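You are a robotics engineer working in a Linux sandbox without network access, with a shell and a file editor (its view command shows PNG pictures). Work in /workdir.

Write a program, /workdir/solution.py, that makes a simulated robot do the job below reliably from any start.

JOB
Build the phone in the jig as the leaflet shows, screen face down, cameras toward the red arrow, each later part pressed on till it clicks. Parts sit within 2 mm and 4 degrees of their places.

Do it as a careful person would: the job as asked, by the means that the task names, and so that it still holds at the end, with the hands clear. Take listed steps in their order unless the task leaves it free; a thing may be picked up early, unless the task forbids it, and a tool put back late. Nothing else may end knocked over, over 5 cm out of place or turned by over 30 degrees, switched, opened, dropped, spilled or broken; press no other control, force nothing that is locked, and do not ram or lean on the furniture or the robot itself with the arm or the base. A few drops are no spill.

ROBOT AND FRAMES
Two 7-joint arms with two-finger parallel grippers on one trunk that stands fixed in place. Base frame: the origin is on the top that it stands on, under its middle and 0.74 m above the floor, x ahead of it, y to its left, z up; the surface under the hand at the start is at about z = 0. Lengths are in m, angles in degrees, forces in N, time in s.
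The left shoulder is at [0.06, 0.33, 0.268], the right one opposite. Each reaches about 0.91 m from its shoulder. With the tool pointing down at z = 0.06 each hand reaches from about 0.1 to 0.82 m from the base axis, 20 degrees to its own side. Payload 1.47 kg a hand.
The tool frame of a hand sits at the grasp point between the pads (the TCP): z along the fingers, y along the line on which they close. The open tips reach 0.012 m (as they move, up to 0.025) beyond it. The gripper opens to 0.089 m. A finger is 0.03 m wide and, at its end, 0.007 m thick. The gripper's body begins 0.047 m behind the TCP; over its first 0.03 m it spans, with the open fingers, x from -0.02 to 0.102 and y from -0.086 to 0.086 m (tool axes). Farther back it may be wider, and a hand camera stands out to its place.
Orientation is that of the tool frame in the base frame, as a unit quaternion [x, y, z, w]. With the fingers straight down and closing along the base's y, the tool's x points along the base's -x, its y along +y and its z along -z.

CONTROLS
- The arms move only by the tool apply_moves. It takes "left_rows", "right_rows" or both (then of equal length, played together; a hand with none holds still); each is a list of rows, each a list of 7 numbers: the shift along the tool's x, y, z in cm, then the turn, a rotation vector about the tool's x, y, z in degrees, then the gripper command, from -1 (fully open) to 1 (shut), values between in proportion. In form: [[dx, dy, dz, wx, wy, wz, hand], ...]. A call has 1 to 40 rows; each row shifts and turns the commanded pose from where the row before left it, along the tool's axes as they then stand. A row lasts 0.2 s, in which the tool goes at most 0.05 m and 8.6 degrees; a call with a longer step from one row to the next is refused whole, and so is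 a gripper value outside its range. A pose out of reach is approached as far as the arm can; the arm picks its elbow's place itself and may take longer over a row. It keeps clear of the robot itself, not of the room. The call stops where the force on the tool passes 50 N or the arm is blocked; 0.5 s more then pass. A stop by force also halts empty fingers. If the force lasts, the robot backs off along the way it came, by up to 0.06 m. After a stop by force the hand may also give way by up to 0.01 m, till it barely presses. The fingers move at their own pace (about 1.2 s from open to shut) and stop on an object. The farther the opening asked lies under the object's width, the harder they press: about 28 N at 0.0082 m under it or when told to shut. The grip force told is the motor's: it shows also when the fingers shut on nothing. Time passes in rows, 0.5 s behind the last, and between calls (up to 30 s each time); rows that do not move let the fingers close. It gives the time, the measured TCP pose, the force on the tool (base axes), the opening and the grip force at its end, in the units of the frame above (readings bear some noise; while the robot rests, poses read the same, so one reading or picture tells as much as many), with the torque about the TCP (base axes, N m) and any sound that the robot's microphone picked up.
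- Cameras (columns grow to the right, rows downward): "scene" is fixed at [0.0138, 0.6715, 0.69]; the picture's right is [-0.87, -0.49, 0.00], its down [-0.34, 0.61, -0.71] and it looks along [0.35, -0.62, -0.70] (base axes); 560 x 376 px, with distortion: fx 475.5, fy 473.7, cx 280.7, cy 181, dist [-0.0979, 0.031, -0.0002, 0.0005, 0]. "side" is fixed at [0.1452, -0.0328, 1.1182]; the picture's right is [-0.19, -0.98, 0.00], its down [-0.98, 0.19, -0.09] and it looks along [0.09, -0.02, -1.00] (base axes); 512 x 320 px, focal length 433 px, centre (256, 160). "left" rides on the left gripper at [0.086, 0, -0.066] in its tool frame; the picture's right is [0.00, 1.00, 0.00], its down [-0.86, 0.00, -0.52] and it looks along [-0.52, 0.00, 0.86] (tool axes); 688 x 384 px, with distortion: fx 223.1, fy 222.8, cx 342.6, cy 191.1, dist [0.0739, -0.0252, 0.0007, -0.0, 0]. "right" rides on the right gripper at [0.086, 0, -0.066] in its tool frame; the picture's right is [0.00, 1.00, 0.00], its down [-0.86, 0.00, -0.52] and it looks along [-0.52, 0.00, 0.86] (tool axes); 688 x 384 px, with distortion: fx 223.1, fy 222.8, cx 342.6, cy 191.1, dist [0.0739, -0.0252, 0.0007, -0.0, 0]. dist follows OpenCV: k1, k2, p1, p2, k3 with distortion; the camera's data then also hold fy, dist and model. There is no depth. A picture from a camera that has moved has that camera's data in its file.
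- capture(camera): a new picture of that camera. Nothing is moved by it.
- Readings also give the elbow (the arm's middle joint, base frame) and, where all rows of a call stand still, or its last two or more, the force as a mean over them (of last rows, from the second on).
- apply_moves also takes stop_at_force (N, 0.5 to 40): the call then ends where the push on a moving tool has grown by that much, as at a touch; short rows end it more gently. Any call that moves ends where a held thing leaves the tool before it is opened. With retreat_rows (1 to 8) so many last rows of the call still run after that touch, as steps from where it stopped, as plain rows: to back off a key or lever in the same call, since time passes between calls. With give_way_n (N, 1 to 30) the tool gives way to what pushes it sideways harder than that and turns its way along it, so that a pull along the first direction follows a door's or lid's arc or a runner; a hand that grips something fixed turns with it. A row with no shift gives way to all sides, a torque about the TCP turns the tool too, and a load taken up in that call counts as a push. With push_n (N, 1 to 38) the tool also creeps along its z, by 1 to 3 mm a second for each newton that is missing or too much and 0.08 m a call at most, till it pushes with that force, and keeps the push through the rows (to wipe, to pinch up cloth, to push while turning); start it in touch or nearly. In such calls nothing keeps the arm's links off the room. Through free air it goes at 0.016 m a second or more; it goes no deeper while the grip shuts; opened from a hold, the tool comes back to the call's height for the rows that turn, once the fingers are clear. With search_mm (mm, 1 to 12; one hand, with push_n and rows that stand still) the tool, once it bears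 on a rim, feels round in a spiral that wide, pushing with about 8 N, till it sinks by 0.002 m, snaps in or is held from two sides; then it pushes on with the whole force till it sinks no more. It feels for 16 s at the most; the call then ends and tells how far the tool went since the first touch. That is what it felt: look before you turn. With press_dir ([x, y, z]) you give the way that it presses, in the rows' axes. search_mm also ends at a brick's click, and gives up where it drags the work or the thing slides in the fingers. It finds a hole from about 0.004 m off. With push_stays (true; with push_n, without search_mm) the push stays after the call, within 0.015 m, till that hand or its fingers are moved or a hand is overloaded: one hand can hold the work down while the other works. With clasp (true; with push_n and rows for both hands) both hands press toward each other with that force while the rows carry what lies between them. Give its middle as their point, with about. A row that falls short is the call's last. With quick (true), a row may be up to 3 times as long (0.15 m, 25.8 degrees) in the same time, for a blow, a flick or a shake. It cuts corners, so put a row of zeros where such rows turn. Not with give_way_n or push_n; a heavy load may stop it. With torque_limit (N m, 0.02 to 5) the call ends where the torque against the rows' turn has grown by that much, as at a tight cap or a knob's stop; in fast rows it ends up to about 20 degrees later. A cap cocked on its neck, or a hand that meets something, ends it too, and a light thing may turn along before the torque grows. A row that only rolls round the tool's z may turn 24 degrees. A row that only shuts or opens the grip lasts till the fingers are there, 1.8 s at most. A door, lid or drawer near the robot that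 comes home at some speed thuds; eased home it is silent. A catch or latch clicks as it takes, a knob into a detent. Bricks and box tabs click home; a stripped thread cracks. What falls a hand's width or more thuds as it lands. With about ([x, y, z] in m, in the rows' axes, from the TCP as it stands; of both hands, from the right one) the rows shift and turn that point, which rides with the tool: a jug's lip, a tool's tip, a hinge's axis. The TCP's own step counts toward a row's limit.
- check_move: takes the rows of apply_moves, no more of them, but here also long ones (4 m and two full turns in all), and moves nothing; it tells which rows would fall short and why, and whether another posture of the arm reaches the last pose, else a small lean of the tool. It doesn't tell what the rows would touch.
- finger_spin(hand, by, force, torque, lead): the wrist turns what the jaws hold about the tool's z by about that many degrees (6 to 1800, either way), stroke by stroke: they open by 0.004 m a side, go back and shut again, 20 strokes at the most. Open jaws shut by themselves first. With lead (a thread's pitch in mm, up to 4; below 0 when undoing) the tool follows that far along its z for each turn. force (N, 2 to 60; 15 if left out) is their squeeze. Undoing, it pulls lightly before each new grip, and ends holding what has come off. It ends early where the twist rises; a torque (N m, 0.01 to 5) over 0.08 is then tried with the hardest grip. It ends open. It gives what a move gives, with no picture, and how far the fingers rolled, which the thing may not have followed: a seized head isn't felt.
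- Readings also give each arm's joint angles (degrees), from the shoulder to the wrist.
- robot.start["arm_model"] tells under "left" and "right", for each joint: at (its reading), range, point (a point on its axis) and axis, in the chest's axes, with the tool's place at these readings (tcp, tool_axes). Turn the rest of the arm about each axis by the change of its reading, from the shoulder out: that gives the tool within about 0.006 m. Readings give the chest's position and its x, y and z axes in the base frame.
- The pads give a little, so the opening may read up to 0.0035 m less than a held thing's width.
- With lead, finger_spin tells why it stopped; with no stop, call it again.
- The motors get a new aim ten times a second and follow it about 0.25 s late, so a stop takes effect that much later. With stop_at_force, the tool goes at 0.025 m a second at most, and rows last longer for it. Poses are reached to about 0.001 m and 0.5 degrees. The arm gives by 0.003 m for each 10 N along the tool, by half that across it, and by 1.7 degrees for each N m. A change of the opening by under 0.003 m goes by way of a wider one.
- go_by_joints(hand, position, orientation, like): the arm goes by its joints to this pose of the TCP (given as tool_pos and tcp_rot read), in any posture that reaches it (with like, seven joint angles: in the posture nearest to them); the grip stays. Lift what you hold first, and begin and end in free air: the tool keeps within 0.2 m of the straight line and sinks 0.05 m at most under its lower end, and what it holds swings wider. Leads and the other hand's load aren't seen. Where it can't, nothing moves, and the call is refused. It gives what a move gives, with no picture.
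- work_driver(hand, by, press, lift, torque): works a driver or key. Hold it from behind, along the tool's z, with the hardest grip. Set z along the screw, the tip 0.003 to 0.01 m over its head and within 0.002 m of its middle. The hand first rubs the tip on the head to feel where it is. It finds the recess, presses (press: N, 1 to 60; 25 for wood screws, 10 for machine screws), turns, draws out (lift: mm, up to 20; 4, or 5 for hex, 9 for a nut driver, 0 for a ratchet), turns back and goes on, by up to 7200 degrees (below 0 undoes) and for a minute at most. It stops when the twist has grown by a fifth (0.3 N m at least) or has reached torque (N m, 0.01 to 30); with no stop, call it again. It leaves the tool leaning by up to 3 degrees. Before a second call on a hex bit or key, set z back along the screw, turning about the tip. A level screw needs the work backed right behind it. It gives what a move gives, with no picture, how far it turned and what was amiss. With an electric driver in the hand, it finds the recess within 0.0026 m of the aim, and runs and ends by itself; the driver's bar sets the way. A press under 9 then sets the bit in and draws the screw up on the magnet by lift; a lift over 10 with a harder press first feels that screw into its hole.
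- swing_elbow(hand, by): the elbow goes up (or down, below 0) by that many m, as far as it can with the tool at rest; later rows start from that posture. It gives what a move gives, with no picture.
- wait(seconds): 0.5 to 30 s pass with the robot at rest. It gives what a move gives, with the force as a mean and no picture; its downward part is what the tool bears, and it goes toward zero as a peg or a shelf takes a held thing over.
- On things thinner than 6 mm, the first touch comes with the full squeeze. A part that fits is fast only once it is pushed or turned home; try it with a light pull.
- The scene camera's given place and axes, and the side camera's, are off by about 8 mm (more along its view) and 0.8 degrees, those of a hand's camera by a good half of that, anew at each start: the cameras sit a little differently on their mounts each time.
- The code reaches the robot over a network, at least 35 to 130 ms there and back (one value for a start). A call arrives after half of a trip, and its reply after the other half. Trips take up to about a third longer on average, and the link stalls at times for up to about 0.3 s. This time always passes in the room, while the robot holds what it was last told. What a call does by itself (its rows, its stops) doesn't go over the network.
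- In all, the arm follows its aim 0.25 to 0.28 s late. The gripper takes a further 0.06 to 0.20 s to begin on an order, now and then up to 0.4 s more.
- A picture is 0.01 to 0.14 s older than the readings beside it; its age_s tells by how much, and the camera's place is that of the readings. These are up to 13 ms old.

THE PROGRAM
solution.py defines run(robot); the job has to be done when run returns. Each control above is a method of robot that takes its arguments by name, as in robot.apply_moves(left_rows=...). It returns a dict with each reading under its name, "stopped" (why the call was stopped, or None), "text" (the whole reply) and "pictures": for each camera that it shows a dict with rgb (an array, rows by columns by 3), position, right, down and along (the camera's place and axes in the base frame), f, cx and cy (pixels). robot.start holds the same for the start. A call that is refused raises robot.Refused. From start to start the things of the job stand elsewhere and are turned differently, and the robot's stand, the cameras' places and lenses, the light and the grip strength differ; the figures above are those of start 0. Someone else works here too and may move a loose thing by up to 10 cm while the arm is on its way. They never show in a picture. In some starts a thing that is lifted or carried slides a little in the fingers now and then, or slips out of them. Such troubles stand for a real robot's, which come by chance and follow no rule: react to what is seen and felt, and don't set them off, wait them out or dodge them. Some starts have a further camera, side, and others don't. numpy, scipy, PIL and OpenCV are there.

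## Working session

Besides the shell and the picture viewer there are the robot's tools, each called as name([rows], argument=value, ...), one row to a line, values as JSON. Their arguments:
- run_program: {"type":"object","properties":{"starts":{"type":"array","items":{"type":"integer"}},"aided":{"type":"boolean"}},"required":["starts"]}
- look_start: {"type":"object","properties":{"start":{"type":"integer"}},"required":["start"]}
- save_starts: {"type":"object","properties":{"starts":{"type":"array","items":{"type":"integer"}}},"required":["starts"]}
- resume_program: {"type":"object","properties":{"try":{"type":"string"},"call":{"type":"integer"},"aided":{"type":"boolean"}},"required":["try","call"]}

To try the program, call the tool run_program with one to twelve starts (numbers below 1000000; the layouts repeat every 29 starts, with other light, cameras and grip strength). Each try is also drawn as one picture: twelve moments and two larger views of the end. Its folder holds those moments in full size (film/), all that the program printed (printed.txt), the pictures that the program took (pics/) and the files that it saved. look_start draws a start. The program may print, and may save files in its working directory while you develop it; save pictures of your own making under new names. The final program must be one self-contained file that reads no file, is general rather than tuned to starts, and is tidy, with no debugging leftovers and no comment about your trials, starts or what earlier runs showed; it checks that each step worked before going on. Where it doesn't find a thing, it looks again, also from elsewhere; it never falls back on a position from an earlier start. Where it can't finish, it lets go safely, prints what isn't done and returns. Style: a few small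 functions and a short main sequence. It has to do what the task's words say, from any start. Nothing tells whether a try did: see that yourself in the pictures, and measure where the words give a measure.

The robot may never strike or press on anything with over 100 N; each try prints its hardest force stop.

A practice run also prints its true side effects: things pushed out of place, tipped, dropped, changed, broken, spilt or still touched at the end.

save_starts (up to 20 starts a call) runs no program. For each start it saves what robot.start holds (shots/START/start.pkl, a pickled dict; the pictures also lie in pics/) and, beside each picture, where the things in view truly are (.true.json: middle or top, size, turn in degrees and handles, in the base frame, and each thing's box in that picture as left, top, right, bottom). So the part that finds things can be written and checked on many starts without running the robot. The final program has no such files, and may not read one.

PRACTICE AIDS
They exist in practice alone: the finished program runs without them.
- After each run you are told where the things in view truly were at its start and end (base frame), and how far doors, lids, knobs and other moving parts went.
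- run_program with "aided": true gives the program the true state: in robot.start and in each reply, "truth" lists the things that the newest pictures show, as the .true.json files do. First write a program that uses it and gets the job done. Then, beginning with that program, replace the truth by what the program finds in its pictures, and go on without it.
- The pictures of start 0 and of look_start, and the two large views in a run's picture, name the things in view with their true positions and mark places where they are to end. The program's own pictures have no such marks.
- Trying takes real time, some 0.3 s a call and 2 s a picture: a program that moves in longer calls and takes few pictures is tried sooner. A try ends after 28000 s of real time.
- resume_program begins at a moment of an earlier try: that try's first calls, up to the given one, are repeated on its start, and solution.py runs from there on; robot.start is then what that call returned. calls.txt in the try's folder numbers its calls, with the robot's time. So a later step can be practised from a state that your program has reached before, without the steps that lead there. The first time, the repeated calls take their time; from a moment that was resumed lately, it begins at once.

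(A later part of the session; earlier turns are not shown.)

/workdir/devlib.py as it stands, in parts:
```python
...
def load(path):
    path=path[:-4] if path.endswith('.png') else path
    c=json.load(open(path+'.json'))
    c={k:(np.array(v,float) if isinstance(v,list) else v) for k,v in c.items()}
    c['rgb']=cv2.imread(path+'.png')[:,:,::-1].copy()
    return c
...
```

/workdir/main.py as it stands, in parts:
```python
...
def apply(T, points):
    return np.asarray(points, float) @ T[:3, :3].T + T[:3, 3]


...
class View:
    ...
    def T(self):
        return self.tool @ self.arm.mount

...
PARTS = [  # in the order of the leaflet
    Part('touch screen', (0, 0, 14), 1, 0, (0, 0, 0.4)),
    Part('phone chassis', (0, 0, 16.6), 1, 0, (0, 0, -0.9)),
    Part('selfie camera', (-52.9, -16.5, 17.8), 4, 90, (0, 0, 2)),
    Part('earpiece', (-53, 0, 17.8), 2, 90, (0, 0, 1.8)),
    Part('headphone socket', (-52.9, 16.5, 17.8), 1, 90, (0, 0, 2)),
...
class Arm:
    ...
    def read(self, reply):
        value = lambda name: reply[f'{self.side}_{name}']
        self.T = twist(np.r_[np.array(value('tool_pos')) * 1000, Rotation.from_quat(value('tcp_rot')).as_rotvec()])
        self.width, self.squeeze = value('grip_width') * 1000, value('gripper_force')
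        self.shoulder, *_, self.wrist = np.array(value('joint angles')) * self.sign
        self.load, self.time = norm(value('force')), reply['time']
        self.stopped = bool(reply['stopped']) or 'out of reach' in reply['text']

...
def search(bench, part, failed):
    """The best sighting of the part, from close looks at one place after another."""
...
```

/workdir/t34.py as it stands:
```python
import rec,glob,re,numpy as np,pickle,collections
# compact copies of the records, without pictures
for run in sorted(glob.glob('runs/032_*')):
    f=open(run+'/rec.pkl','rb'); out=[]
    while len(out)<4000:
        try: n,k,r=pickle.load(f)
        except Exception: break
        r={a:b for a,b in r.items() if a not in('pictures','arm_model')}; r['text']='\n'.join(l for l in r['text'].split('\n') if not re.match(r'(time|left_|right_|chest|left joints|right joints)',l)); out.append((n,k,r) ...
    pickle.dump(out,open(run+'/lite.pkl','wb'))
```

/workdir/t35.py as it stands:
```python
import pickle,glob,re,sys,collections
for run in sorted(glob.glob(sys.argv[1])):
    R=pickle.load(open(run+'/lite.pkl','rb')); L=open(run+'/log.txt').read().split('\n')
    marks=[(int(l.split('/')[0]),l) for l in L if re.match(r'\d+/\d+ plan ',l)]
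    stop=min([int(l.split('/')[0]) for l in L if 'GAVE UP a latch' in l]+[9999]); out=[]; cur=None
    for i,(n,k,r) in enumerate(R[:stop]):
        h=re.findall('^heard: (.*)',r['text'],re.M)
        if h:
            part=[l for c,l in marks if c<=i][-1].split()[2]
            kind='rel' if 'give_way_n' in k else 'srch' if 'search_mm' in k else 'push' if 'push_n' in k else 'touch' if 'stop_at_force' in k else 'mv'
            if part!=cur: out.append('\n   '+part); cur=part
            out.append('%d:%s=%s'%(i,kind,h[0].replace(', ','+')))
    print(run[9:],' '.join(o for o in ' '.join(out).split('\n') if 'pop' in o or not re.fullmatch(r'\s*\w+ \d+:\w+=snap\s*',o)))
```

run_program(starts=[59,60,61,64,70,76,77,80,81,82,84,86], aided=true)

```text
start 59: the program ran to its end; ended at 1649 s after 1129 calls; force stops 0; side effects: none; picture: runs/033_start59/film.png
truly, at the start (base frame, m): touch screen middle [0.22, -0.165, 0.014], turned -115.0 degrees; phone chassis middle [0.301, -0.203, 0.015], turned -115.0 degrees; headphone socket middle [0.296, 0.341, 0.016], turned -96.0 degrees; earpiece middle [0.435, 0.037, 0.002], turned 160.0 degrees; port board middle [0.339, 0.219, 0.015], turned -96.0 degrees; loudspeaker middle [0.249, 0.339, 0.002], turned 58.0 degrees; mainboard middle [0.17, -0.271, 0.015], turned -115.0 degrees; wide camera middle [0.377, 0.002, 0.007], turned 135.0 degrees; zoom camera middle [0.187, 0.122, 0.002], turned 104.0 degrees; chip shield middle [0.394, 0.213, 0.015], turned -96.0 degrees; card reader middle [0.463, 0.323, 0.015], turned -96.0 degrees; pouch battery middle [0.252, -0.309, 0.016], turned -115.0 degrees; board cover middle [0.591, -0.25, 0.004], turned -147.0 degrees; speaker cover middle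 [0.261, -0.023, 0.006], turned -23.0 degrees; back shell middle [0.331, -0.375, 0.01], turned -120.0 degrees; camera bezel middle [0.456, 0.265, 0.015], turned -96.0 degrees
truly, at the end (base frame, m): touch screen middle [0.313, 0.03, 0.015], turned -90.0 degrees; phone chassis middle [0.313, 0.03, 0.018], turned -90.0 degrees; port board middle [0.313, -0.019, 0.02], turned -90.0 degrees; mainboard middle [0.313, 0.059, 0.02], turned -91.0 degrees; chip shield middle [0.311, 0.059, 0.022], turned 91.0 degrees; card reader middle [0.296, 0.06, 0.022], turned 90.0 degrees; pouch battery middle [0.313, 0.017, 0.021], turned -90.0 degrees; board cover middle [0.313, 0.066, 0.022], turned -89.0 degrees; speaker cover middle [0.313, -0.018, 0.021], turned 90.0 degrees; back shell middle [0.313, 0.03, 0.022], turned -90.0 degrees; camera bezel middle [0.328, 0.059, 0.029], turned 90.0 degrees; battery cover middle [0.313, 0.73, 0.029], turned -90.0 degrees; cracked display middle [0.283, 0.92, 0.014], turned -90.0 degrees; scrap tray middle [0.418, 0.945, 0.012], turned -90.0 degrees
1129 calls, cpu 151 time 1649.2

start 60: the program ran to its end; ended at 1558 s after 1112 calls; force stops 0; side effects: none; picture: runs/033_start60/film.png
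truly, at the start (base frame, m): touch screen middle [0.182, 0.08, 0.014], turned -104.0 degrees; phone chassis middle [0.269, 0.057, 0.015], turned -104.0 degrees; earpiece middle [0.199, 0.29, 0.002], turned -74.0 degrees; selfie camera middle [0.312, 0.475, 0.008], turned -123.0 degrees; port board middle [0.251, 0.345, 0.015], turned -70.0 degrees; loudspeaker middle [0.481, 0.494, 0.002], turned -27.0 degrees; vibration motor middle [0.316, 0.427, 0.008], turned 11.0 degrees; mainboard middle [0.153, -0.034, 0.015], turned -104.0 degrees; zoom camera middle [0.416, 0.566, 0.002], turned -122.0 degrees; chip shield middle [0.304, 0.365, 0.015], turned -70.0 degrees; card reader middle [0.317, 0.493, 0.015], turned -70.0 degrees; pouch battery middle [0.24, -0.056, 0.016], turned -104.0 degrees; board cover middle [0.31, -0.124, 0.007], turned 17.0 degrees; speaker cover middle [0.371, 0.489, 0.006], turned 54.0 degrees; back shell middle [0.364, 0.018, 0.012], turned -139.0 degrees; camera bezel middle [0.336, 0.438, 0.015], turned -70.0 degrees
truly, at the end (base frame, m): touch screen middle [0.313, 0.23, 0.015], turned -90.0 degrees; phone chassis middle [0.313, 0.23, 0.018], turned -90.0 degrees; port board middle [0.313, 0.181, 0.02], turned -91.0 degrees; mainboard middle [0.313, 0.259, 0.02], turned -90.0 degrees; wide camera middle [0.328, 0.267, 0.023], turned 90.0 degrees; chip shield middle [0.311, 0.259, 0.022], turned -89.0 degrees; pouch battery middle [0.313, 0.217, 0.021], turned -90.0 degrees; board cover middle [0.313, 0.266, 0.022], turned -90.0 degrees; speaker cover middle [0.313, 0.182, 0.021], turned -90.0 degrees; back shell middle [0.313, 0.23, 0.022], turned -90.0 degrees; camera bezel middle [0.328, 0.259, 0.029], turned 90.0 degrees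; battery cover middle [0.313, 0.93, 0.029], turned -90.0 degrees; small parts board middle [0.266, 0.413, 0.007], turned -70.0 degrees
1112 calls, cpu 143 time 1558.0

start 61: the program ran to its end; ended at 1733 s after 1249 calls; force stops 0; side effects: none; picture: runs/033_start61/film.png
truly, at the start (base frame, m): touch screen middle [0.204, -0.249, 0.014], turned -70.0 degrees; phone chassis middle [0.289, -0.218, 0.015], turned -70.0 degrees; headphone socket middle [0.258, 0.275, 0.016], turned -77.0 degrees; earpiece middle [0.325, 0.176, 0.012], turned -38.0 degrees; selfie camera middle [0.35, 0.19, 0.008], turned -96.0 degrees; port board middle [0.34, 0.176, 0.015], turned -77.0 degrees; loudspeaker middle [0.364, 0.394, 0.002], turned 154.0 degrees; mainboard middle [0.244, -0.359, 0.015], turned -70.0 degrees; wide camera middle [0.216, 0.052, 0.002], turned -116.0 degrees; zoom camera middle [0.562, 0.352, 0.002], turned 60.0 degrees; chip shield middle [0.394, 0.189, 0.015], turned -77.0 degrees; card reader middle [0.422, 0.314, 0.015], turned -77.0 degrees; pouch battery middle [0.329, -0.328, 0.016], turned -70.0 degrees; board cover middle [0.374, -0.199, 0.01], turned 19.0 degrees; speaker cover middle [0.251, 0.18, 0.006], turned 51.0 degrees; back shell middle [0.395, 0.032, 0.009], turned -74.0 degrees
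truly, at the end (base frame, m): touch screen middle [0.313, 0.03, 0.015], turned -90.0 degrees; phone chassis middle [0.313, 0.03, 0.018], turned -92.0 degrees; mainboard middle [0.314, 0.059, 0.02], turned -92.0 degrees; wide camera middle [0.33, 0.066, 0.023], turned 178.0 degrees; zoom camera middle [0.329, 0.05, 0.023], turned 177.0 degrees; pouch battery middle [0.313, 0.017, 0.021], turned -91.0 degrees; board cover middle [0.314, 0.066, 0.022], turned -91.0 degrees; speaker cover middle [0.311, -0.018, 0.021], turned -90.0 degrees; back shell middle [0.313, 0.03, 0.023], turned -91.0 degrees; camera bezel middle [0.435, 0.258, 0.015], turned -77.0 degrees; battery cover middle [0.313, 0.73, 0.029], turned -90.0 degrees; cracked display middle [0.283, 0.92, 0.014], turned -90.0 degrees; scrap tray middle [0.418, 0.945, 0.012], turned -90.0 degrees
Stopped: a latch came open as the back shell went in. Not built in: camera bezel
1249 calls, cpu 116 time 1732.7

start 64: the program ran to its end; ended at 1773 s after 1128 calls; force stops 0; side effects: none; picture: runs/033_start64/film.png
truly, at the start (base frame, m): touch screen middle [0.178, -0.227, 0.014], turned -70.0 degrees; phone chassis middle [0.263, -0.196, 0.015], turned -70.0 degrees; headphone socket middle [0.287, 0.313, 0.016], turned -86.0 degrees; earpiece middle [0.314, 0.125, 0.004], turned 164.0 degrees; selfie camera middle [0.239, 0.118, 0.002], turned -124.0 degrees; port board middle [0.352, 0.202, 0.015], turned -86.0 degrees; loudspeaker middle [0.271, 0.037, 0.012], turned -66.0 degrees; vibration motor middle [0.319, 0.02, 0.016], turned -118.0 degrees; mainboard middle [0.218, -0.337, 0.015], turned -70.0 degrees; wide camera middle [0.44, 0.125, 0.002], turned 19.0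 degrees; chip shield middle [0.408, 0.206, 0.015], turned -86.0 degrees; card reader middle [0.455, 0.326, 0.015], turned -86.0 degrees; pouch battery middle [0.302, -0.306, 0.016], turned -70.0 degrees; board cover middle [0.439, -0.29, 0.007], turned -96.0 degrees; speaker cover middle [0.199, 0.167, 0.003], turned 116.0 degrees; back shell middle [0.437, 0.022, 0.006], turned 84.0 degrees
truly, at the end (base frame, m): touch screen middle [0.313, 0.03, 0.015], turned -90.0 degrees; phone chassis middle [0.313, 0.03, 0.018], turned -90.0 degrees; port board middle [0.313, -0.019, 0.02], turned -90.0 degrees; loudspeaker middle [0.218, 0.041, 0.002], turned -92.0 degrees; mainboard middle [0.218, -0.337, 0.015], turned -70.0 degrees; wide camera middle [0.44, 0.125, 0.002], turned 19.0 degrees; chip shield middle [0.408, 0.206, 0.015], turned -86.0 degrees; card reader middle [0.455, 0.326, 0.015], turned -86.0 degrees; pouch battery middle [0.302, -0.306, 0.016], turned -70.0 degrees; board cover middle [0.439, -0.29, 0.007], turned -96.0 degrees; speaker cover middle [0.199, 0.167, 0.003], turned 116.0 degrees; back shell middle [0.437, 0.022, 0.006], turned 84.0 degrees; camera bezel middle [0.459, 0.268, 0.015], turned -86.0 degrees; battery cover middle [0.313, 0.73, 0.029], turned -90.0 degrees; front shell middle [0.313, 0.73, 0.024], turned -90.0 degrees; scrap tray middle [0.418, 0.945, 0.012], turned -90.0 degrees
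Stopped: the vibration motor was not found. Not built in: vibration motor, loudspeaker, mainboard, zoom camera, wide camera, card reader, chip shield, pouch battery, speaker cover, board cover, back shell, camera bezel
1128 calls, cpu 190 time 1772.8

start 70: the program ran to its end; ended at 1750 s after 1232 calls; force stops 0; side effects: none; picture: runs/033_start70/film.png
truly, at the start (base frame, m): touch screen middle [0.283, -0.065, 0.014], turned -92.0 degrees; phone chassis middle [0.373, -0.068, 0.015], turned -92.0 degrees; headphone socket middle [0.301, 0.364, 0.016], turned -87.0 degrees; selfie camera middle [0.311, 0.033, 0.002], turned -151.0 degrees; port board middle [0.362, 0.251, 0.015], turned -87.0 degrees; loudspeaker middle [0.234, 0.38, 0.002], turned -139.0 degrees; vibration motor middle [0.198, 0.219, 0.002], turned -134.0 degrees; mainboard middle [0.28, -0.182, 0.015], turned -92.0 degrees; wide camera middle [0.397, 0.167, 0.002], turned 120.0 degrees; zoom camera middle [0.54, 0.445, 0.002], turned 48.0 degrees; chip shield middle [0.417, 0.253, 0.015], turned -87.0 degrees; card reader middle [0.468, 0.372, 0.015], turned -87.0 degrees; pouch battery middle [0.37, -0.184, 0.016], turned -92.0 degrees; board cover middle [0.078, -0.201, 0.004], turned -153.0 degrees; speaker cover middle [0.347, 0.457, 0.003], turned -26.0 degrees; back shell middle [0.43, 0.08, 0.006], turned -26.0 degrees
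truly, at the end (base frame, m): touch screen middle [0.313, 0.13, 0.015], turned -90.0 degrees; phone chassis middle [0.313, 0.13, 0.018], turned -90.0 degrees; port board middle [0.313, 0.081, 0.02], turned -90.0 degrees; mainboard middle [0.313, 0.159, 0.02], turned -90.0 degrees; wide camera middle [0.328, 0.167, 0.023], turned -1.0 degrees; chip shield middle [0.312, 0.159, 0.022], turned 89.0 degrees; pouch battery middle [0.313, 0.117, 0.021], turned -90.0 degrees; board cover middle [0.313, 0.166, 0.022], turned -90.0 degrees; speaker cover middle [0.313, 0.082, 0.021], turned -90.0 degrees; back shell middle [0.313, 0.13, 0.022], turned -90.0 degrees; camera bezel middle [0.471, 0.314, 0.015], turned -87.0 degrees; battery cover middle [0.313, 0.83, 0.029], turned -90.0 degrees
Stopped: a latch came open as the back shell went in. Not built in: camera bezel
1232 calls, cpu 125 time 1750.5

start 76: the program ran to its end; ended at 1387 s after 905 calls; force stops 0; side effects: none; picture: runs/033_start76/film.png
truly, at the start (base frame, m): touch screen middle [0.251, -0.128, 0.014], turned -93.0 degrees; phone chassis middle [0.341, -0.133, 0.015], turned -93.0 degrees; headphone socket middle [0.306, 0.309, 0.016], turned -98.0 degrees; earpiece middle [0.524, 0.318, 0.004], turned -66.0 degrees; selfie camera middle [0.496, 0.371, 0.002], turned 138.0 degrees; port board middle [0.346, 0.186, 0.015], turned -98.0 degrees; loudspeaker middle [0.43, 0.328, 0.002], turned -175.0 degrees; vibration motor middle [0.191, 0.269, 0.002], turned -90.0 degrees; mainboard middle [0.245, -0.245, 0.015], turned -93.0 degrees; wide camera middle [0.422, 0.082, 0.002], turned 138.0 degrees; zoom camera middle [0.462, 0.27, 0.008], turned 133.0 degrees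; chip shield middle [0.401, 0.179, 0.015], turned -98.0 degrees; card reader middle [0.473, 0.286, 0.015], turned -97.0 degrees; pouch battery middle [0.335, -0.25, 0.016], turned -93.0 degrees; board cover middle [0.184, -0.34, 0.004], turned 143.0 degrees; speaker cover middle [0.487, 0.063, 0.003], turned 139.0 degrees
truly, at the end (base frame, m): touch screen middle [0.313, 0.03, 0.015], turned -90.0 degrees; phone chassis middle [0.313, 0.03, 0.018], turned -91.0 degrees; port board middle [0.313, -0.019, 0.02], turned -90.0 degrees; mainboard middle [0.313, 0.059, 0.02], turned -89.0 degrees; chip shield middle [0.312, 0.059, 0.022], turned 90.0 degrees; board cover middle [0.313, 0.066, 0.022], turned -90.0 degrees; speaker cover middle [0.313, -0.018, 0.021], turned 90.0 degrees; back shell middle [0.313, 0.03, 0.022], turned -90.0 degrees; camera bezel middle [0.328, 0.059, 0.029], turned 90.0 degrees; battery cover middle [0.313, 0.73, 0.029], turned -90.0 degrees; cracked display middle [0.283, 0.92, 0.014], turned -90.0 degrees; scrap tray middle [0.418, 0.945, 0.012], turned -90.0 degrees
905 calls, cpu 126 time 1387.1

start 77: the program ran to its end; ended at 1479 s after 1131 calls; force stops 0; side effects: none; picture: runs/033_start77/film.png
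truly, at the start (base frame, m): touch screen middle [0.202, -0.083, 0.014], turned -95.0 degrees; phone chassis middle [0.292, -0.09, 0.015], turned -95.0 degrees; headphone socket middle [0.168, 0.347, 0.016], turned -89.0 degrees; selfie camera middle [0.264, 0.286, 0.008], turned 130.0 degrees; port board middle [0.227, 0.232, 0.015], turned -89.0 degrees; loudspeaker middle [0.047, 0.416, 0.002], turned 66.0 degrees; vibration motor middle [0.322, 0.3, 0.008], turned 39.0 degrees; mainboard middle [0.193, -0.199, 0.015], turned -95.0 degrees; wide camera middle [0.44, 0.429, 0.002], turned -127.0 degrees; chip shield middle [0.282, 0.234, 0.015], turned -89.0 degrees; card reader middle [0.336, 0.351, 0.015], turned -89.0 degrees; pouch battery middle [0.282, -0.206, 0.016], turned -95.0 degrees; board cover middle [0.033, -0.16, 0.004], turned -113.0 degrees; speaker cover middle [0.079, 0.109, 0.003], turned -169.0 degrees; back shell middle [0.455, -0.259, 0.006], turned -129.0 degrees; camera bezel middle [0.337, 0.293, 0.015], turned -89.0 degrees
truly, at the end (base frame, m): touch screen middle [0.213, 0.08, 0.015], turned -90.0 degrees; phone chassis middle [0.213, 0.08, 0.018], turned -90.0 degrees; port board middle [0.213, 0.031, 0.02], turned -90.0 degrees; mainboard middle [0.213, 0.109, 0.02], turned -90.0 degrees; chip shield middle [0.211, 0.109, 0.022], turned 90.0 degrees; card reader middle [0.196, 0.109, 0.022], turned -90.0 degrees; pouch battery middle [0.213, 0.067, 0.021], turned -90.0 degrees; board cover middle [0.213, 0.116, 0.022], turned -90.0 degrees; speaker cover middle [0.213, 0.032, 0.021], turned 90.0 degrees; back shell middle [0.213, 0.08, 0.022], turned -90.0 degrees; camera bezel middle [0.228, 0.109, 0.029], turned -90.0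 degrees; leaflet middle [0.538, 0.78, 0.133], turned -90.0 degrees
1131 calls, cpu 131 time 1479.3

start 80: the program ran to its end; ended at 1296 s after 858 calls; force stops 0; side effects: none; picture: runs/033_start80/film.png
truly, at the start (base frame, m): touch screen middle [0.251, -0.167, 0.014], turned -91.0 degrees; phone chassis middle [0.341, -0.169, 0.015], turned -91.0 degrees; headphone socket middle [0.199, 0.266, 0.016], turned -80.0 degrees; earpiece middle [0.393, 0.161, 0.008], turned 145.0 degrees; selfie camera middle [0.485, 0.393, 0.002], turned -107.0 degrees; port board middle [0.274, 0.161, 0.015], turned -80.0 degrees; loudspeaker middle [0.206, 0.172, 0.008], turned 23.0 degrees; vibration motor middle [0.333, 0.021, 0.016], turned -22.0 degrees; mainboard middle [0.248, -0.284, 0.015], turned -91.0 degrees; wide camera middle [0.438, 0.091, 0.002], turned -128.0 degrees; zoom camera middle [0.134, 0.263, 0.002], turned -159.0 degrees; chip shield middle [0.329, 0.17, 0.015], turned -80.0 degrees; card reader middle [0.365, 0.294, 0.015], turned -80.0 degrees; pouch battery middle [0.338, -0.286, 0.016], turned -91.0 degrees; board cover middle [0.384, -0.412, 0.004], turned 136.0 degrees; speaker cover middle [0.624, 0.307, 0.003], turned -114.0 degrees
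truly, at the end (base frame, m): touch screen middle [0.313, 0.03, 0.015], turned -90.0 degrees; phone chassis middle [0.313, 0.03, 0.018], turned -90.0 degrees; port board middle [0.313, -0.018, 0.02], turned -91.0 degrees; mainboard middle [0.313, 0.06, 0.02], turned -90.0 degrees; chip shield middle [0.311, 0.06, 0.022], turned -90.0 degrees; pouch battery middle [0.313, 0.018, 0.021], turned -90.0 degrees; board cover middle [0.313, 0.066, 0.022], turned -90.0 degrees; back shell middle [0.313, 0.03, 0.022], turned -90.0 degrees; camera bezel middle [0.328, 0.06, 0.029], turned -90.0 degrees; battery cover middle [0.313, 0.73, 0.029], turned -90.0 degrees; cracked display middle [0.283, 0.92, 0.014], turned -90.0 degrees; scrap tray middle [0.418, 0.945, 0.012], turned -90.0 degrees
858 calls, cpu 120 time 1296.4

start 81: the program ran to its end; ended at 1732 s after 1217 calls; force stops 0; side effects: none; picture: runs/033_start81/film.png
truly, at the start (base frame, m): touch screen middle [0.234, -0.228, 0.014], turned -88.0 degrees; phone chassis middle [0.324, -0.225, 0.015], turned -88.0 degrees; headphone socket middle [0.223, 0.265, 0.016], turned -90.0 degrees; earpiece middle [0.414, 0.168, 0.008], turned 98.0 degrees; selfie camera middle [0.286, -0.035, 0.016], turned -104.0 degrees; port board middle [0.279, 0.149, 0.015], turned -90.0 degrees; loudspeaker middle [0.465, 0.09, 0.002], turned 123.0 degrees; vibration motor middle [0.025, 0.148, 0.002], turned -180.0 degrees; mainboard middle [0.237, -0.345, 0.015], turned -88.0 degrees; wide camera middle [0.19, 0.077, 0.002], turned 164.0 degrees; zoom camera middle [0.325, 0.088, 0.002], turned 163.0 degrees; chip shield middle [0.335, 0.149, 0.015], turned -90.0 degrees; card reader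 middle [0.391, 0.265, 0.015], turned -90.0 degrees; pouch battery middle [0.327, -0.342, 0.016], turned -88.0 degrees; board cover middle [0.399, -0.128, 0.007], turned -3.0 degrees; speaker cover middle [0.386, 0.099, 0.006], turned -153.0 degrees
truly, at the end (base frame, m): touch screen middle [0.263, -0.02, 0.015], turned -90.0 degrees; phone chassis middle [0.263, -0.02, 0.018], turned -90.0 degrees; headphone socket middle [0.28, 0.033, 0.021], turned -92.0 degrees; earpiece middle [0.263, 0.033, 0.02], turned -93.0 degrees; selfie camera middle [0.247, 0.034, 0.02], turned -92.0 degrees; port board middle [0.263, -0.068, 0.02], turned -91.0 degrees; loudspeaker middle [0.281, -0.068, 0.02], turned 90.0 degrees; vibration motor middle [0.246, -0.068, 0.02], turned -5.0 degrees; mainboard middle [0.263, 0.01, 0.02], turned -87.0 degrees; wide camera middle [0.278, 0.018, 0.023], turned -92.0 degrees; zoom camera middle [0.279, 0.002, 0.023], turned -178.0 degrees; chip shield middle [0.262, 0.01, 0.022], turned 90.0 degrees; card reader middle [0.247, 0.009, 0.022], turned -91.0 degrees; pouch battery middle [0.263, -0.032, 0.021], turned -90.0 degrees; board cover middle [0.399, -0.128, 0.007], turned -2.0 degrees; speaker cover middle [0.263, -0.067, 0.021], turned -90.0 degrees
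Stopped: a latch came open as the speaker cover went in. Not built in: board cover, back shell, camera bezel
1217 calls, cpu 126 time 1732.2

start 82: the program ran to its end; ended at 1616 s after 1108 calls; force stops 0; side effects: none; picture: runs/033_start82/film.png
truly, at the start (base frame, m): touch screen middle [0.213, -0.07, 0.014], turned -102.0 degrees; phone chassis middle [0.301, -0.09, 0.015], turned -102.0 degrees; headphone socket middle [0.298, 0.472, 0.016], turned -97.0 degrees; earpiece middle [0.217, 0.096, 0.002], turned 68.0 degrees; selfie camera middle [0.334, 0.154, 0.016], turned 10.0 degrees; port board middle [0.34, 0.351, 0.015], turned -97.0 degrees; loudspeaker middle [0.497, 0.359, 0.008], turned -39.0 degrees; vibration motor middle [0.43, 0.398, 0.008], turned 108.0 degrees; mainboard middle [0.188, -0.185, 0.015], turned -102.0 degrees; wide camera middle [0.343, 0.305, 0.002], turned -96.0 degrees; zoom camera middle [0.442, 0.149, 0.002], turned 148.0 degrees; chip shield middle [0.396, 0.344, 0.015], turned -97.0 degrees; card reader middle [0.465, 0.453, 0.015], turned -97.0 degrees; pouch battery middle [0.276, -0.204, 0.016], turned -102.0 degrees; board cover middle [0.59, -0.145, 0.004], turned -34.0 degrees; back shell middle [0.418, 0.004, 0.009], turned 59.0 degrees
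truly, at the end (base frame, m): touch screen middle [0.313, 0.13, 0.015], turned -90.0 degrees; phone chassis middle [0.313, 0.13, 0.018], turned -91.0 degrees; mainboard middle [0.314, 0.159, 0.02], turned -91.0 degrees; wide camera middle [0.329, 0.167, 0.023], turned 90.0 degrees; zoom camera middle [0.329, 0.151, 0.023], turned 178.0 degrees; chip shield middle [0.312, 0.159, 0.022], turned 90.0 degrees; pouch battery middle [0.313, 0.117, 0.021], turned -91.0 degrees; board cover middle [0.314, 0.166, 0.022], turned -91.0 degrees; back shell middle [0.313, 0.13, 0.022], turned -90.0 degrees; camera bezel middle [0.458, 0.395, 0.015], turned -97.0 degrees; battery cover middle [0.313, 0.83, 0.029], turned -90.0 degrees
Stopped: a latch came open as the back shell went in. Not built in: camera bezel
1108 calls, cpu 114 time 1616.4

start 84: the program ran to its end; ended at 1780 s after 1182 calls; force stops 0; side effects: none; picture: runs/033_start84/film.png
truly, at the start (base frame, m): touch screen middle [0.29, -0.168, 0.014], turned -88.0 degrees; phone chassis middle [0.38, -0.164, 0.015], turned -88.0 degrees; headphone socket middle [0.242, 0.278, 0.016], turned -85.0 degrees; earpiece middle [0.502, 0.094, 0.002], turned 105.0 degrees; selfie camera middle [0.425, 0.176, 0.008], turned 80.0 degrees; port board middle [0.307, 0.167, 0.015], turned -85.0 degrees; loudspeaker middle [0.557, 0.264, 0.002], turned 101.0 degrees; vibration motor middle [0.217, 0.329, 0.005], turned 119.0 degrees; mainboard middle [0.295, -0.284, 0.015], turned -88.0 degrees; wide camera middle [0.418, 0.051, 0.002], turned 101.0 degrees; zoom camera middle [0.435, 0.092, 0.002], turned -139.0 degrees; chip shield middle [0.363, 0.171, 0.015], turned -85.0 degrees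; card reader middle [0.409, 0.291, 0.015], turned -85.0 degrees; pouch battery middle [0.385, -0.281, 0.016], turned -88.0 degrees; board cover middle [0.156, -0.204, 0.004], turned -69.0 degrees; speaker cover middle [0.157, 0.335, 0.003], turned 89.0 degrees
truly, at the end (base frame, m): touch screen middle [0.313, 0.03, 0.015], turned -90.0 degrees; phone chassis middle [0.313, 0.03, 0.018], turned -89.0 degrees; port board middle [0.313, -0.018, 0.02], turned -90.0 degrees; loudspeaker middle [0.331, -0.018, 0.02], turned 90.0 degrees; mainboard middle [0.313, 0.06, 0.02], turned -90.0 degrees; wide camera middle [0.328, 0.067, 0.023], turned 0.0 degrees; chip shield middle [0.311, 0.06, 0.022], turned 90.0 degrees; card reader middle [0.296, 0.06, 0.022], turned 90.0 degrees; pouch battery middle [0.313, 0.018, 0.021], turned -90.0 degrees; board cover middle [0.312, 0.066, 0.022], turned -90.0 degrees; speaker cover middle [0.313, -0.017, 0.021], turned 90.0 degrees; back shell middle [0.313, 0.03, 0.022], turned -90.0 degrees; camera bezel middle [0.328, 0.06, 0.029], turned 90.0 degrees
1182 calls, cpu 158 time 1780.2

start 86: the program ran to its end; ended at 1767 s after 1172 calls; force stops 0; side effects: none; picture: runs/033_start86/film.png
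truly, at the start (base frame, m): touch screen middle [0.177, -0.214, 0.014], turned -86.0 degrees; phone chassis middle [0.267, -0.207, 0.015], turned -86.0 degrees; headphone socket middle [0.288, 0.34, 0.016], turned -86.0 degrees; earpiece middle [0.107, 0.174, 0.002], turned -145.0 degrees; selfie camera middle [0.498, 0.317, 0.008], turned -69.0 degrees; port board middle [0.352, 0.228, 0.015], turned -86.0 degrees; loudspeaker middle [0.399, 0.096, 0.002], turned -177.0 degrees; vibration motor middle [0.363, 0.324, 0.008], turned -147.0 degrees; mainboard middle [0.185, -0.33, 0.015], turned -86.0 degrees; wide camera middle [0.294, -0.022, 0.016], turned -66.0 degrees; zoom camera middle [0.425, 0.168, 0.002], turned 69.0 degrees; chip shield middle [0.408, 0.232, 0.015], turned -86.0 degrees; card reader middle [0.456, 0.351, 0.015], turned -86.0 degrees; pouch battery middle [0.275, -0.324, 0.016], turned -86.0 degrees; board cover middle [0.553, -0.318, 0.004], turned 163.0 degrees; speaker cover middle [0.186, 0.309, 0.003], turned -153.0 degrees
truly, at the end (base frame, m): touch screen middle [0.313, 0.03, 0.015], turned -90.0 degrees; phone chassis middle [0.313, 0.03, 0.018], turned -90.0 degrees; port board middle [0.313, -0.018, 0.02], turned -90.0 degrees; loudspeaker middle [0.33, -0.018, 0.02], turned -91.0 degrees; mainboard middle [0.313, 0.06, 0.02], turned -90.0 degrees; chip shield middle [0.312, 0.06, 0.022], turned 90.0 degrees; card reader middle [0.297, 0.06, 0.022], turned 90.0 degrees; pouch battery middle [0.313, 0.018, 0.021], turned -90.0 degrees; board cover middle [0.313, 0.066, 0.022], turned -90.0 degrees; speaker cover middle [0.313, -0.017, 0.021], turned 90.0 degrees; back shell middle [0.313, 0.03, 0.022], turned -90.0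 degrees; camera bezel middle [0.328, 0.06, 0.029], turned -90.0 degrees; battery cover middle [0.313, 0.73, 0.029], turned -90.0 degrees; cracked display middle [0.283, 0.92, 0.014], turned -90.0 degrees; scrap tray middle [0.418, 0.945, 0.012], turned -90.0 degrees
1172 calls, cpu 151 time 1766.9
```

```bash
cd /workdir; export OMP_NUM_THREADS=1; sed -i 's/032/033/' t34.py; python t34.py >/dev/null; python t35.py 'runs/033_*' | cut -c1-400; for s in 61 70 82; do echo "--- $s"; awk '/== built board cover/{f=1} f' runs/033_start$s/log.txt | grep -v -E 'straight|examined' | head -16 | cut -c1-150; done; cat t41.py
```

```text
start59 
start60     wide 816:push=snap+pop 822:touch=snap 
start61     zoom 629:touch=snap 630:rel=pop 636:touch=snap     wide 665:touch=snap+pop 672:touch=snap     back 973:mv=pop 979:push=snap 1008:push=pop
start64 
start70     selfie 377:srch=snap+pop 383:touch=snap     back 974:srch=snap+pop 1006:touch=pop 1007:push=snap 1173:push=pop+pop 1174:mv=snap 1179:touch=snap
start76     zoom 552:push=snap 553:rel=pop 558:touch=snap     wide 585:touch=snap 586:rel=pop 591:touch=snap 
start77     camera 1113:push=snap 1114:rel=pop 1128:push=snap
start80 
start81     loudspeaker 461:srch=snap 462:rel=pop 475:touch=snap     zoom 545:touch=snap 546:rel=pop 551:touch=snap     chip 863:push=snap 864:mv=pop 869:touch=snap     speaker 943:srch=pop 987:touch=snap 1076:mv=pop 1190:touch=snap
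start82     zoom 488:srch=snap+pop 494:touch=snap     back 849:srch=pop+snap+pop 879:push=pop+snap
start84     pouch 1031:push=snap 1032:rel=pop 1037:touch=snap 
start86 
--- 61
938/120 == built board cover cpu 112 t 1368.80
954/122 plan back shell left 4.05 lean 30 0 0 headings -73.76 -89.95 True 0 crowd 0
957/123 before grip 0.75 0.91 [395.3 32.3 9.6] T[395  32   9] y-74.0 t4 z[ 0 18]
964/123 gripped [-0.1 0.4 0.1] 58.10 16.90
968/124 in hand 0.31 [0.3 -0.1 -0.2] [-0.3 -0.9 -0.5] 58.10 T[314  30  42] y-90.0 t1 z[36 48]
978/124 touch [0.3 -0.4 8.8] 1
979/124 push [0.6 0.4 8.8] 0
985/124 press back shell [0.6 -0.6 8.4] 1
986/124 pressed 3 [-0.3 -0.2 8.1] 1
987/124 pressed 5 [0.2 -0.5 7.9] 1
992/124 press phone chassis [-0.2 0.0 4.9] 1
993/124 pressed 3 [-0.2 -0.1 4.7] 1
994/124 pressed 5 [-0.1 -0.3 4.5] 1
999/124 press pouch battery [-0.8 -0.6 5.4] 1
1000/124 pressed 3 [-0.8 -0.7 5.2] 1
1001/124 pressed 5 [-0.7 -0.9 5.0] 1
--- 70
940/130 == built board cover cpu 120 t 1374.50
950/132 plan back shell left 1.87 lean 18 0 0 headings 89.75 89.95 True 0 crowd 0
954/133 before grip 0.54 1.19 [150.5 13.7 5.4] T[150  14   6] y-90.0 t0 z[ 0 11]
964/133 gripped [0.2 0.5 -0.1] 57.80 15.80
968/134 in hand 0.37 [1.6 -0.2 0.3] [-0.5 -0.9 0.2] 57.80 T[312 130  44] y-90.0 t0 z[38 50]
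971/134 touch [0.1 0.9 8.4] 0
972/134 push [-0.4 -0.1 4.7] 0
973/134 push [0.3 -0.0 1.5] 0
974/134 search [0.1 -4.0 2.6] 0 False 57.80
981/134 press back shell [-0.2 -0.3 1.3] 1
982/134 pressed 3 [-0.1 -0.3 0.8] 1
983/134 pressed 5 [0.2 -0.3 0.6] 1
990/134 press phone chassis [-0.2 -0.6 1.1] 1
991/134 pressed 3 [-0.2 -0.1 -0.1] 1
992/134 pressed 5 [-0.1 -0.5 -0.1] 1
997/134 press pouch battery [-0.1 0.2 0.1] 1
--- 82
819/125 == built board cover cpu 110 t 1232.30
829/127 plan back shell left 1.82 lean 30 0 0 headings 59.38 -90.11 True 0 crowd 0
832/128 before grip 0.32 0.85 [417.4 3.5 8.6] T[418   4   9] y59.0 t3 z[ 0 18]
838/128 gripped [-0.1 0.4 0.5] 58.30 13.80
843/129 in hand 0.37 [-0.0 0.0 0.9] [1.2 0.3 0.5] 58.30 T[313 129  46] y-90.0 t2 z[39 54]
846/129 touch [-0.0 0.2 2.6] 0
847/129 push [0.3 0.5 1.9] 0
848/129 push [0.4 0.5 1.6] 0
849/129 search [0.7 0.7 0.4] 1 False 57.90
855/129 press back shell [0.2 -0.7 1.5] 2
856/129 pressed 3 [0.3 -0.7 1.3] 2
857/129 pressed 5 [0.2 -0.8 1.1] 2
862/129 press phone chassis [-0.3 0.6 1.3] 2
863/129 pressed 3 [-0.3 0.6 0.8] 2
864/129 pressed 5 [0.1 0.4 0.6] 2
870/129 press pouch battery [0.2 0.1 1.0] 2
import pickle,sys,numpy as np,re
from scipy.spatial.transform import Rotation as Ro
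for a in sys.argv[1:]:
    run,lo,hi=a.split(':'); L=pickle.load(open(f'runs/{run}/lite.pkl','rb'))
    for i in range(int(lo),int(hi)):
        nm,k,r=L[i]
        if nm in('check_move',): continue
        if nm=='capture': print(i,'cap',k); continue
        h='left' if 'left_rows' in k or k.get('hand')=='left' else 'right'
        R=Ro.from_quat(r[h+'_tcp_rot']).as_matrix()
        print(i,nm[:5],h[0],len(k.get(h+'_rows',[])),[x for x in k if x not in('left_rows','right_rows','hand','position','orientation','like')],np.round(np.array(r[h+'_tool_pos'])*1000).astype(int),'lean %.0f'%np.degrees(np.arccos(-R[2,2])),'w%.1f'%(r[h+'_grip_width']*1000),np.round(r[h+'_joint angles']).astype(int),(r['stopped'] or '')[:70].replace('stopped in ',''),re.findall('heard.*',r['text']))
```

```bash
cd /workdir && for d in runs/029_* runs/033_*; do echo -n "${d#runs/} "; awk '/plan back shell.*True/{f=1} f' $d/log.txt | grep -E 'plan|before|in hand|touch|push|search|press |built' | head -8 | awk '/built/{exit} {print}' | sed -E 's/^[0-9]+\/[0-9]+ //; s/plan back shell ([lr])[a-z]+ [0-9.]+ lean ([0-9]+).*headings [-0-9.]+ ([-0-9]+).*/\1 l\2 h\3/; s/before grip.* (t[0-9]+) z.*/\1/; s/in hand [0-9.]+ (\[[^]]*\]) (\[[^]]*\]) [0-9.]+ T/\1\2/; s/press back shell/P/' | tr '\n' ' ' | cut -c1-260; echo; done; cat t34.py | cut -c1-250
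```

```text
029_start29 r l18 h90 t3 [0.1 -0.6 0.7][-2.6 -0.3 -0.4][ 471 -415    9] y-53.0 t3 z[ 0 17] touch [-0.3 0.8 7.7] 0 push [-0.4 0.8 7.2] 0 search [-1.0 0.5 1.6] 0 True 58.20 P [-0.0 -0.1 1.3] 0 

029_start30 
029_start35 
029_start36 r l18 h90 before grip 0.40 0.61 [439.6 -100.8 10.6] in hand 0.49 [0.4 -0.4 0.9] [-0.4 -0.5 0.3] 58.00 touch [-0.2 0.4 8.4] 0 push [-0.6 1.3 7.7] 0 search [-0.1 -0.3 1.4] -1 True 58.00 

029_start38 
029_start41 r l45 h90 t0 [0.3 0.3 -0.2][-1.3 -0.1 -0.6][312 132  42] y-90.0 t0 z[37 48] touch [0.8 0.5 4.4] 0 push [0.4 0.9 1.1] 0 search [0.3 -0.4 -0.2] 0 False 58.10 P [0.0 0.2 0.0] 1 press phone chassis [-0.9 -0.6 0.2] 1 

029_start43 l l45 h-90 t0 [-0.1 -0.0 0.2][-0.5 0.3 0.7][313 131  44] y-90.0 t0 z[39 50] touch [-0.0 0.0 1.1] 0 push [0.2 0.1 0.8] 0 search [0.5 -0.3 -0.0] -1 True 58.00 

029_start45 r l30 h89 t6 [0.4 0.2 0.5][2.6 0.1 -0.4][ 501 -353    9] y51.0 t6 z[ 0 17] touch [-0.7 -0.4 0.7] 0 push [-0.7 0.2 0.0] 0 P [0.2 0.0 0.8] -1 

029_start48 r l30 h-90 t0 [-0.5 -0.3 -0.8][-1.2 -1.3 0.2][213  82  41] y-90.0 t1 z[34 47] touch [0.5 0.3 5.6] 0 push [0.3 0.1 3.8] -1 

029_start51 r l30 h90 t0 in hand -0.16 [0.1 -0.4 0.1] [1.0 -1.3 -0.3] 58.00 T[ 601 -329    6] y-86.0 t0 z[ 0 11] touch [-0.5 0.2 0.6] -1 

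029_start55 r l30 h-89 t0 [-0.7 0.1 0.7][-0.6 0.7 0.1][ 478 -124   12] y-106.0 t0 z[ 6 17] touch [0.2 0.6 1.3] 0 push [-0.1 0.2 0.2] -1 

033_start59 r l30 h90 t5 in hand -0.26 [-0.0 -0.2 0.7] [-0.3 -0.8 -0.9] 57.80 T[312  29  46] y-90.0 t1 z[39 52] touch [-0.6 -0.8 1.5] 0 push [-1.3 -1.0 0.9] 0 push [-1.3 -1.0 0.8] 0 search [-0.5 -0.2 -0.3] -1 True 57.80 

033_start60 l l30 h-89 t0 [-0.7 -0.3 0.3][-0.8 0.1 -0.2][311 231  45] y-90.0 t0 z[39 51] touch [-0.9 1.1 7.9] 0 push [-1.0 0.3 5.9] 0 push [-0.6 0.5 1.4] 0 search [-0.3 0.3 0.6] -1 True 58.00 

033_start61 l l30 h-89 t4 [0.3 -0.1 -0.2][-0.3 -0.9 -0.5][314  30  42] y-90.0 t1 z[36 48] touch [0.3 -0.4 8.8] 1 push [0.6 0.4 8.8] 0 P [0.6 -0.6 8.4] 1 press phone chassis [-0.2 0.0 4.9] 1 press pouch battery [-0.8 -0.6 5.4] 1 

033_start64 
033_start70 l l18 h89 t0 [1.6 -0.2 0.3][-0.5 -0.9 0.2][312 130  44] y-90.0 t0 z[38 50] touch [0.1 0.9 8.4] 0 push [-0.4 -0.1 4.7] 0 push [0.3 -0.0 1.5] 0 search [0.1 -4.0 2.6] 0 False 57.80 P [-0.2 -0.3 1.3] 1 

033_start76 r l30 h90 before grip 0.49 0.91 [465.7 -315.0 8.9] in hand 0.34 [0.2 -0.1 0.1] [-0.5 0.2 -0.1] 57.90 touch [0.5 0.3 7.8] 0 push [0.3 0.3 6.2] 0 push [0.0 0.2 4.1] 0 search [-1.1 -0.4 1.0] 0 True 57.90 P [-0.8 -0.0 1.4] 0 

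033_start77 r l18 h-89 t0 [-1.0 -0.6 0.9][-0.3 -0.6 -0.6][ 455 -259    6] y-129.0 t0 z[ 0 11] touch [-0.4 0.4 1.0] -1 

033_start80 r l45 h-89 t0 [0.9 0.5 -0.1][-1.9 0.0 1.2][314  29  44] y-89.0 t0 z[38 49] touch [-0.1 0.3 1.9] 0 push [-0.3 -0.1 1.2] -1 

033_start81 
033_start82 l l30 h-90 t3 [-0.0 0.0 0.9][1.2 0.3 0.5][313 129  46] y-90.0 t2 z[39 54] touch [-0.0 0.2 2.6] 0 push [0.3 0.5 1.9] 0 push [0.4 0.5 1.6] 0 search [0.7 0.7 0.4] 1 False 57.90 P [0.2 -0.7 1.5] 2 

033_start84 r l18 h-89 t0 [-0.9 -1.2 0.1][-0.8 -1.1 -2.4][ 478 -124   12] y-106.0 t0 z[ 6 17] touch [-0.5 0.0 1.1] 0 push [-0.5 0.1 0.9] 0 push [-0.3 0.2 -0.0] -1 

033_start86 r l30 h90 before grip 0.25 0.63 [371.0 -450.4 5.7] in hand -0.30 [0.4 0.0 0.3] [1.4 -1.0 -0.6] 57.80 touch [-0.3 0.2 7.9] 0 push [-0.5 0.2 6.4] 0 push [-0.9 0.2 4.4] 0 search [-0.8 -0.4 0.1] -1 True 57.80 

import rec,glob,re,numpy as np,pickle,collections
# compact copies of the records, without pictures
for run in sorted(glob.glob('runs/033_*')):
    f=open(run+'/rec.pkl','rb'); out=[]
    while len(out)<4000:
        try: n,k,r=pickle.load(f)
        except Exception: break
        r={a:b for a,b in r.items() if a not in('pictures','arm_model')}; r['text']='\n'.join(l for l in r['text'].split('\n') if not re.match(r'(time|left_|right_|chest|left joints|right joints)',l)); out.append((n,k,r))
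    pickle.dump(out,open(run+'/lite.pkl','wb'))
```

```bash
cd /workdir && export OMP_NUM_THREADS=1 && cat > t58.py <<'E'
import pickle,sys,glob,re,numpy as np
from main import *
name=sys.argv[2]; part={p.name:p for p in PARTS}[name]
def f(v,n=1): return ' '.join('%.*f'%(n,x) for x in v)
for run in sorted(sum((glob.glob('runs/'+g) for g in sys.argv[1].split(',')),[])):
    log=open(run+'/log.txt').read(); m=re.search(r'plan %s.*True.*\n(?:.*\n)*?(\d+)/\d+ touch'%name,log)
    if not m: continue
    L=pickle.load(open(run+'/lite.pkl','rb')); b=pickle.load(open(run+'/state_0.pkl','rb')); i=int(m.group(1)); out=[]
    for j in range(i-1,i+4):
        nm,k,r=L[j]
        if 'give_way_n' in k: break
        h='left' if 'left_rows' in k else 'right'; a=[a for a in b.arms if a.side==h][0]; a.read(r); J=a.jig[:3,:3].T
        F=J@r[h+'_force']; M=J@r[h+'_torque']*1000; P=apply(inv(a.jig),a.T[:3,3])-part.seat; M=M+np.cross(P,F); Y=J@a.T[:3,1]; Y*=np.sign(Y[1])
        if j<i: out.append('yaw%.1f roll%.1f'%(-np.degrees(Y[0]),np.degrees(Y[2]))); continue
        out.append(('yaw%.1f '%-np.degrees(Y[0]) if j==i else '')+'F %s @%s %s'%(f(F),f([-M[1]/F[2],M[0]/F[2]],0) if F[2]>1 else '',''.join(w[0].upper() for w in re.findall('snap|pop',' '.join(re.findall('heard.*',r['text']))))))
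    print(run[-2:],' | '.join(out))
E
python t58.py '029_*,033_*' 'back shell'; python - <<'E'
import pickle
for run,c in (('033_start70',974),('033_start82',849),('033_start81',943),('033_start61',973)):
    L=pickle.load(open(f'/workdir/runs/{run}/lite.pkl','rb')); print(run,L[c][2]['text'][:420].replace('\n',' / '))
E
```

```text
29 yaw0.1 roll0.2 | yaw0.1 F -0.7 0.4 -0.1 @  | F 0.5 0.9 3.5 @54 -20  | F 0.3 -0.5 1.1 @54 -23 
36 yaw0.1 roll0.1 | yaw0.0 F -0.1 -0.3 -0.0 @  | F 0.6 0.4 1.2 @22 -52  | F -0.5 0.4 0.0 @ S
41 yaw-0.3 roll-0.1 | yaw-0.1 F 0.2 0.4 0.2 @  | F -1.1 -1.7 1.3 @15 18  | F 1.1 -2.1 3.3 @1 19 SP
43 yaw-0.0 roll0.3 | yaw-0.2 F 0.3 -0.2 0.5 @  | F -0.5 -0.6 3.5 @1 2  | F -0.6 1.4 -1.5 @ S
45 yaw-0.1 roll-0.1 | yaw0.0 F -1.0 -0.2 1.6 @20 -21  | F 0.7 -1.8 1.9 @11 -24 
48 yaw-0.0 roll-0.1 | yaw-0.0 F -0.2 -0.8 0.8 @  | F 0.3 0.3 0.8 @ S
51 yaw-0.2 roll-0.1 | yaw-0.2 F 0.9 -0.0 -0.8 @ S
55 yaw-0.1 roll0.0 | yaw-0.1 F 0.2 -0.6 -0.0 @  | F 0.8 -0.7 3.5 @-27 26 S
59 yaw-0.1 roll-0.1 | yaw-0.1 F -0.2 0.9 -0.3 @  | F 2.7 -0.0 3.9 @-5 32  | F 0.9 0.3 4.6 @8 27  | F -0.4 1.7 -0.7 @ S
60 yaw0.2 roll-0.1 | yaw0.2 F -0.4 -0.5 -0.7 @  | F -0.1 -0.6 0.4 @  | F -0.1 -0.2 1.2 @-17 23  | F 0.3 -1.3 -0.7 @ S
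61 yaw0.6 roll0.3 | yaw0.6 F 0.9 -0.3 0.3 @  | F -0.6 -0.9 3.4 @-4 2 S
70 yaw0.1 roll0.1 | yaw0.1 F 0.4 0.2 0.3 @  | F 0.4 0.4 0.1 @  | F 2.2 -0.3 1.2 @-16 -9  | F -0.4 0.3 -0.8 @ SP
76 yaw-0.1 roll-0.1 | yaw-0.1 F -0.5 -0.5 0.4 @  | F 0.1 0.6 2.4 @38 -38  | F 0.0 0.1 1.4 @-69 12  | F 1.3 -0.5 0.7 @ 
77 yaw-0.4 roll0.3 | yaw-0.3 F -1.1 -1.1 -1.9 @ S
80 yaw0.2 roll0.1 | yaw0.2 F 0.3 -0.1 0.9 @  | F -0.6 -1.7 2.0 @39 56 S
82 yaw0.0 roll-0.2 | yaw0.0 F 0.5 -0.7 1.1 @-26 -43  | F 0.0 -0.5 3.2 @-17 -29  | F -2.0 -0.9 6.1 @12 -26  | F -1.6 2.2 3.2 @10 -27 PSP
84 yaw-0.3 roll-0.1 | yaw-0.3 F 1.5 0.9 1.0 @-12 -46  | F -0.1 -0.7 3.4 @-1 12  | F 0.2 -1.9 5.5 @10 6 S
86 yaw-0.1 roll-0.1 | yaw-0.0 F -0.6 0.2 0.1 @  | F -0.3 0.2 1.6 @71 -36  | F 0.5 0.2 3.0 @29 -9  | F 0.4 0.7 0.8 @ S
033_start70 the left tool went since the first touch: [-0.0036, -0.0003, 0.001] / heard: snap, pop
033_start82 the left tool went since the first touch: [0.0001, -0.0002, -0.0013] / heard: pop, snap, pop
033_start81 the left tool went since the first touch: [-0.0002, -0.003, -0.0052] / heard: pop / stopped in row 3 (left hand): it sank and bears again, or is held from two sides; the commanded pose is now the measured one
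033_start61 heard: pop
```

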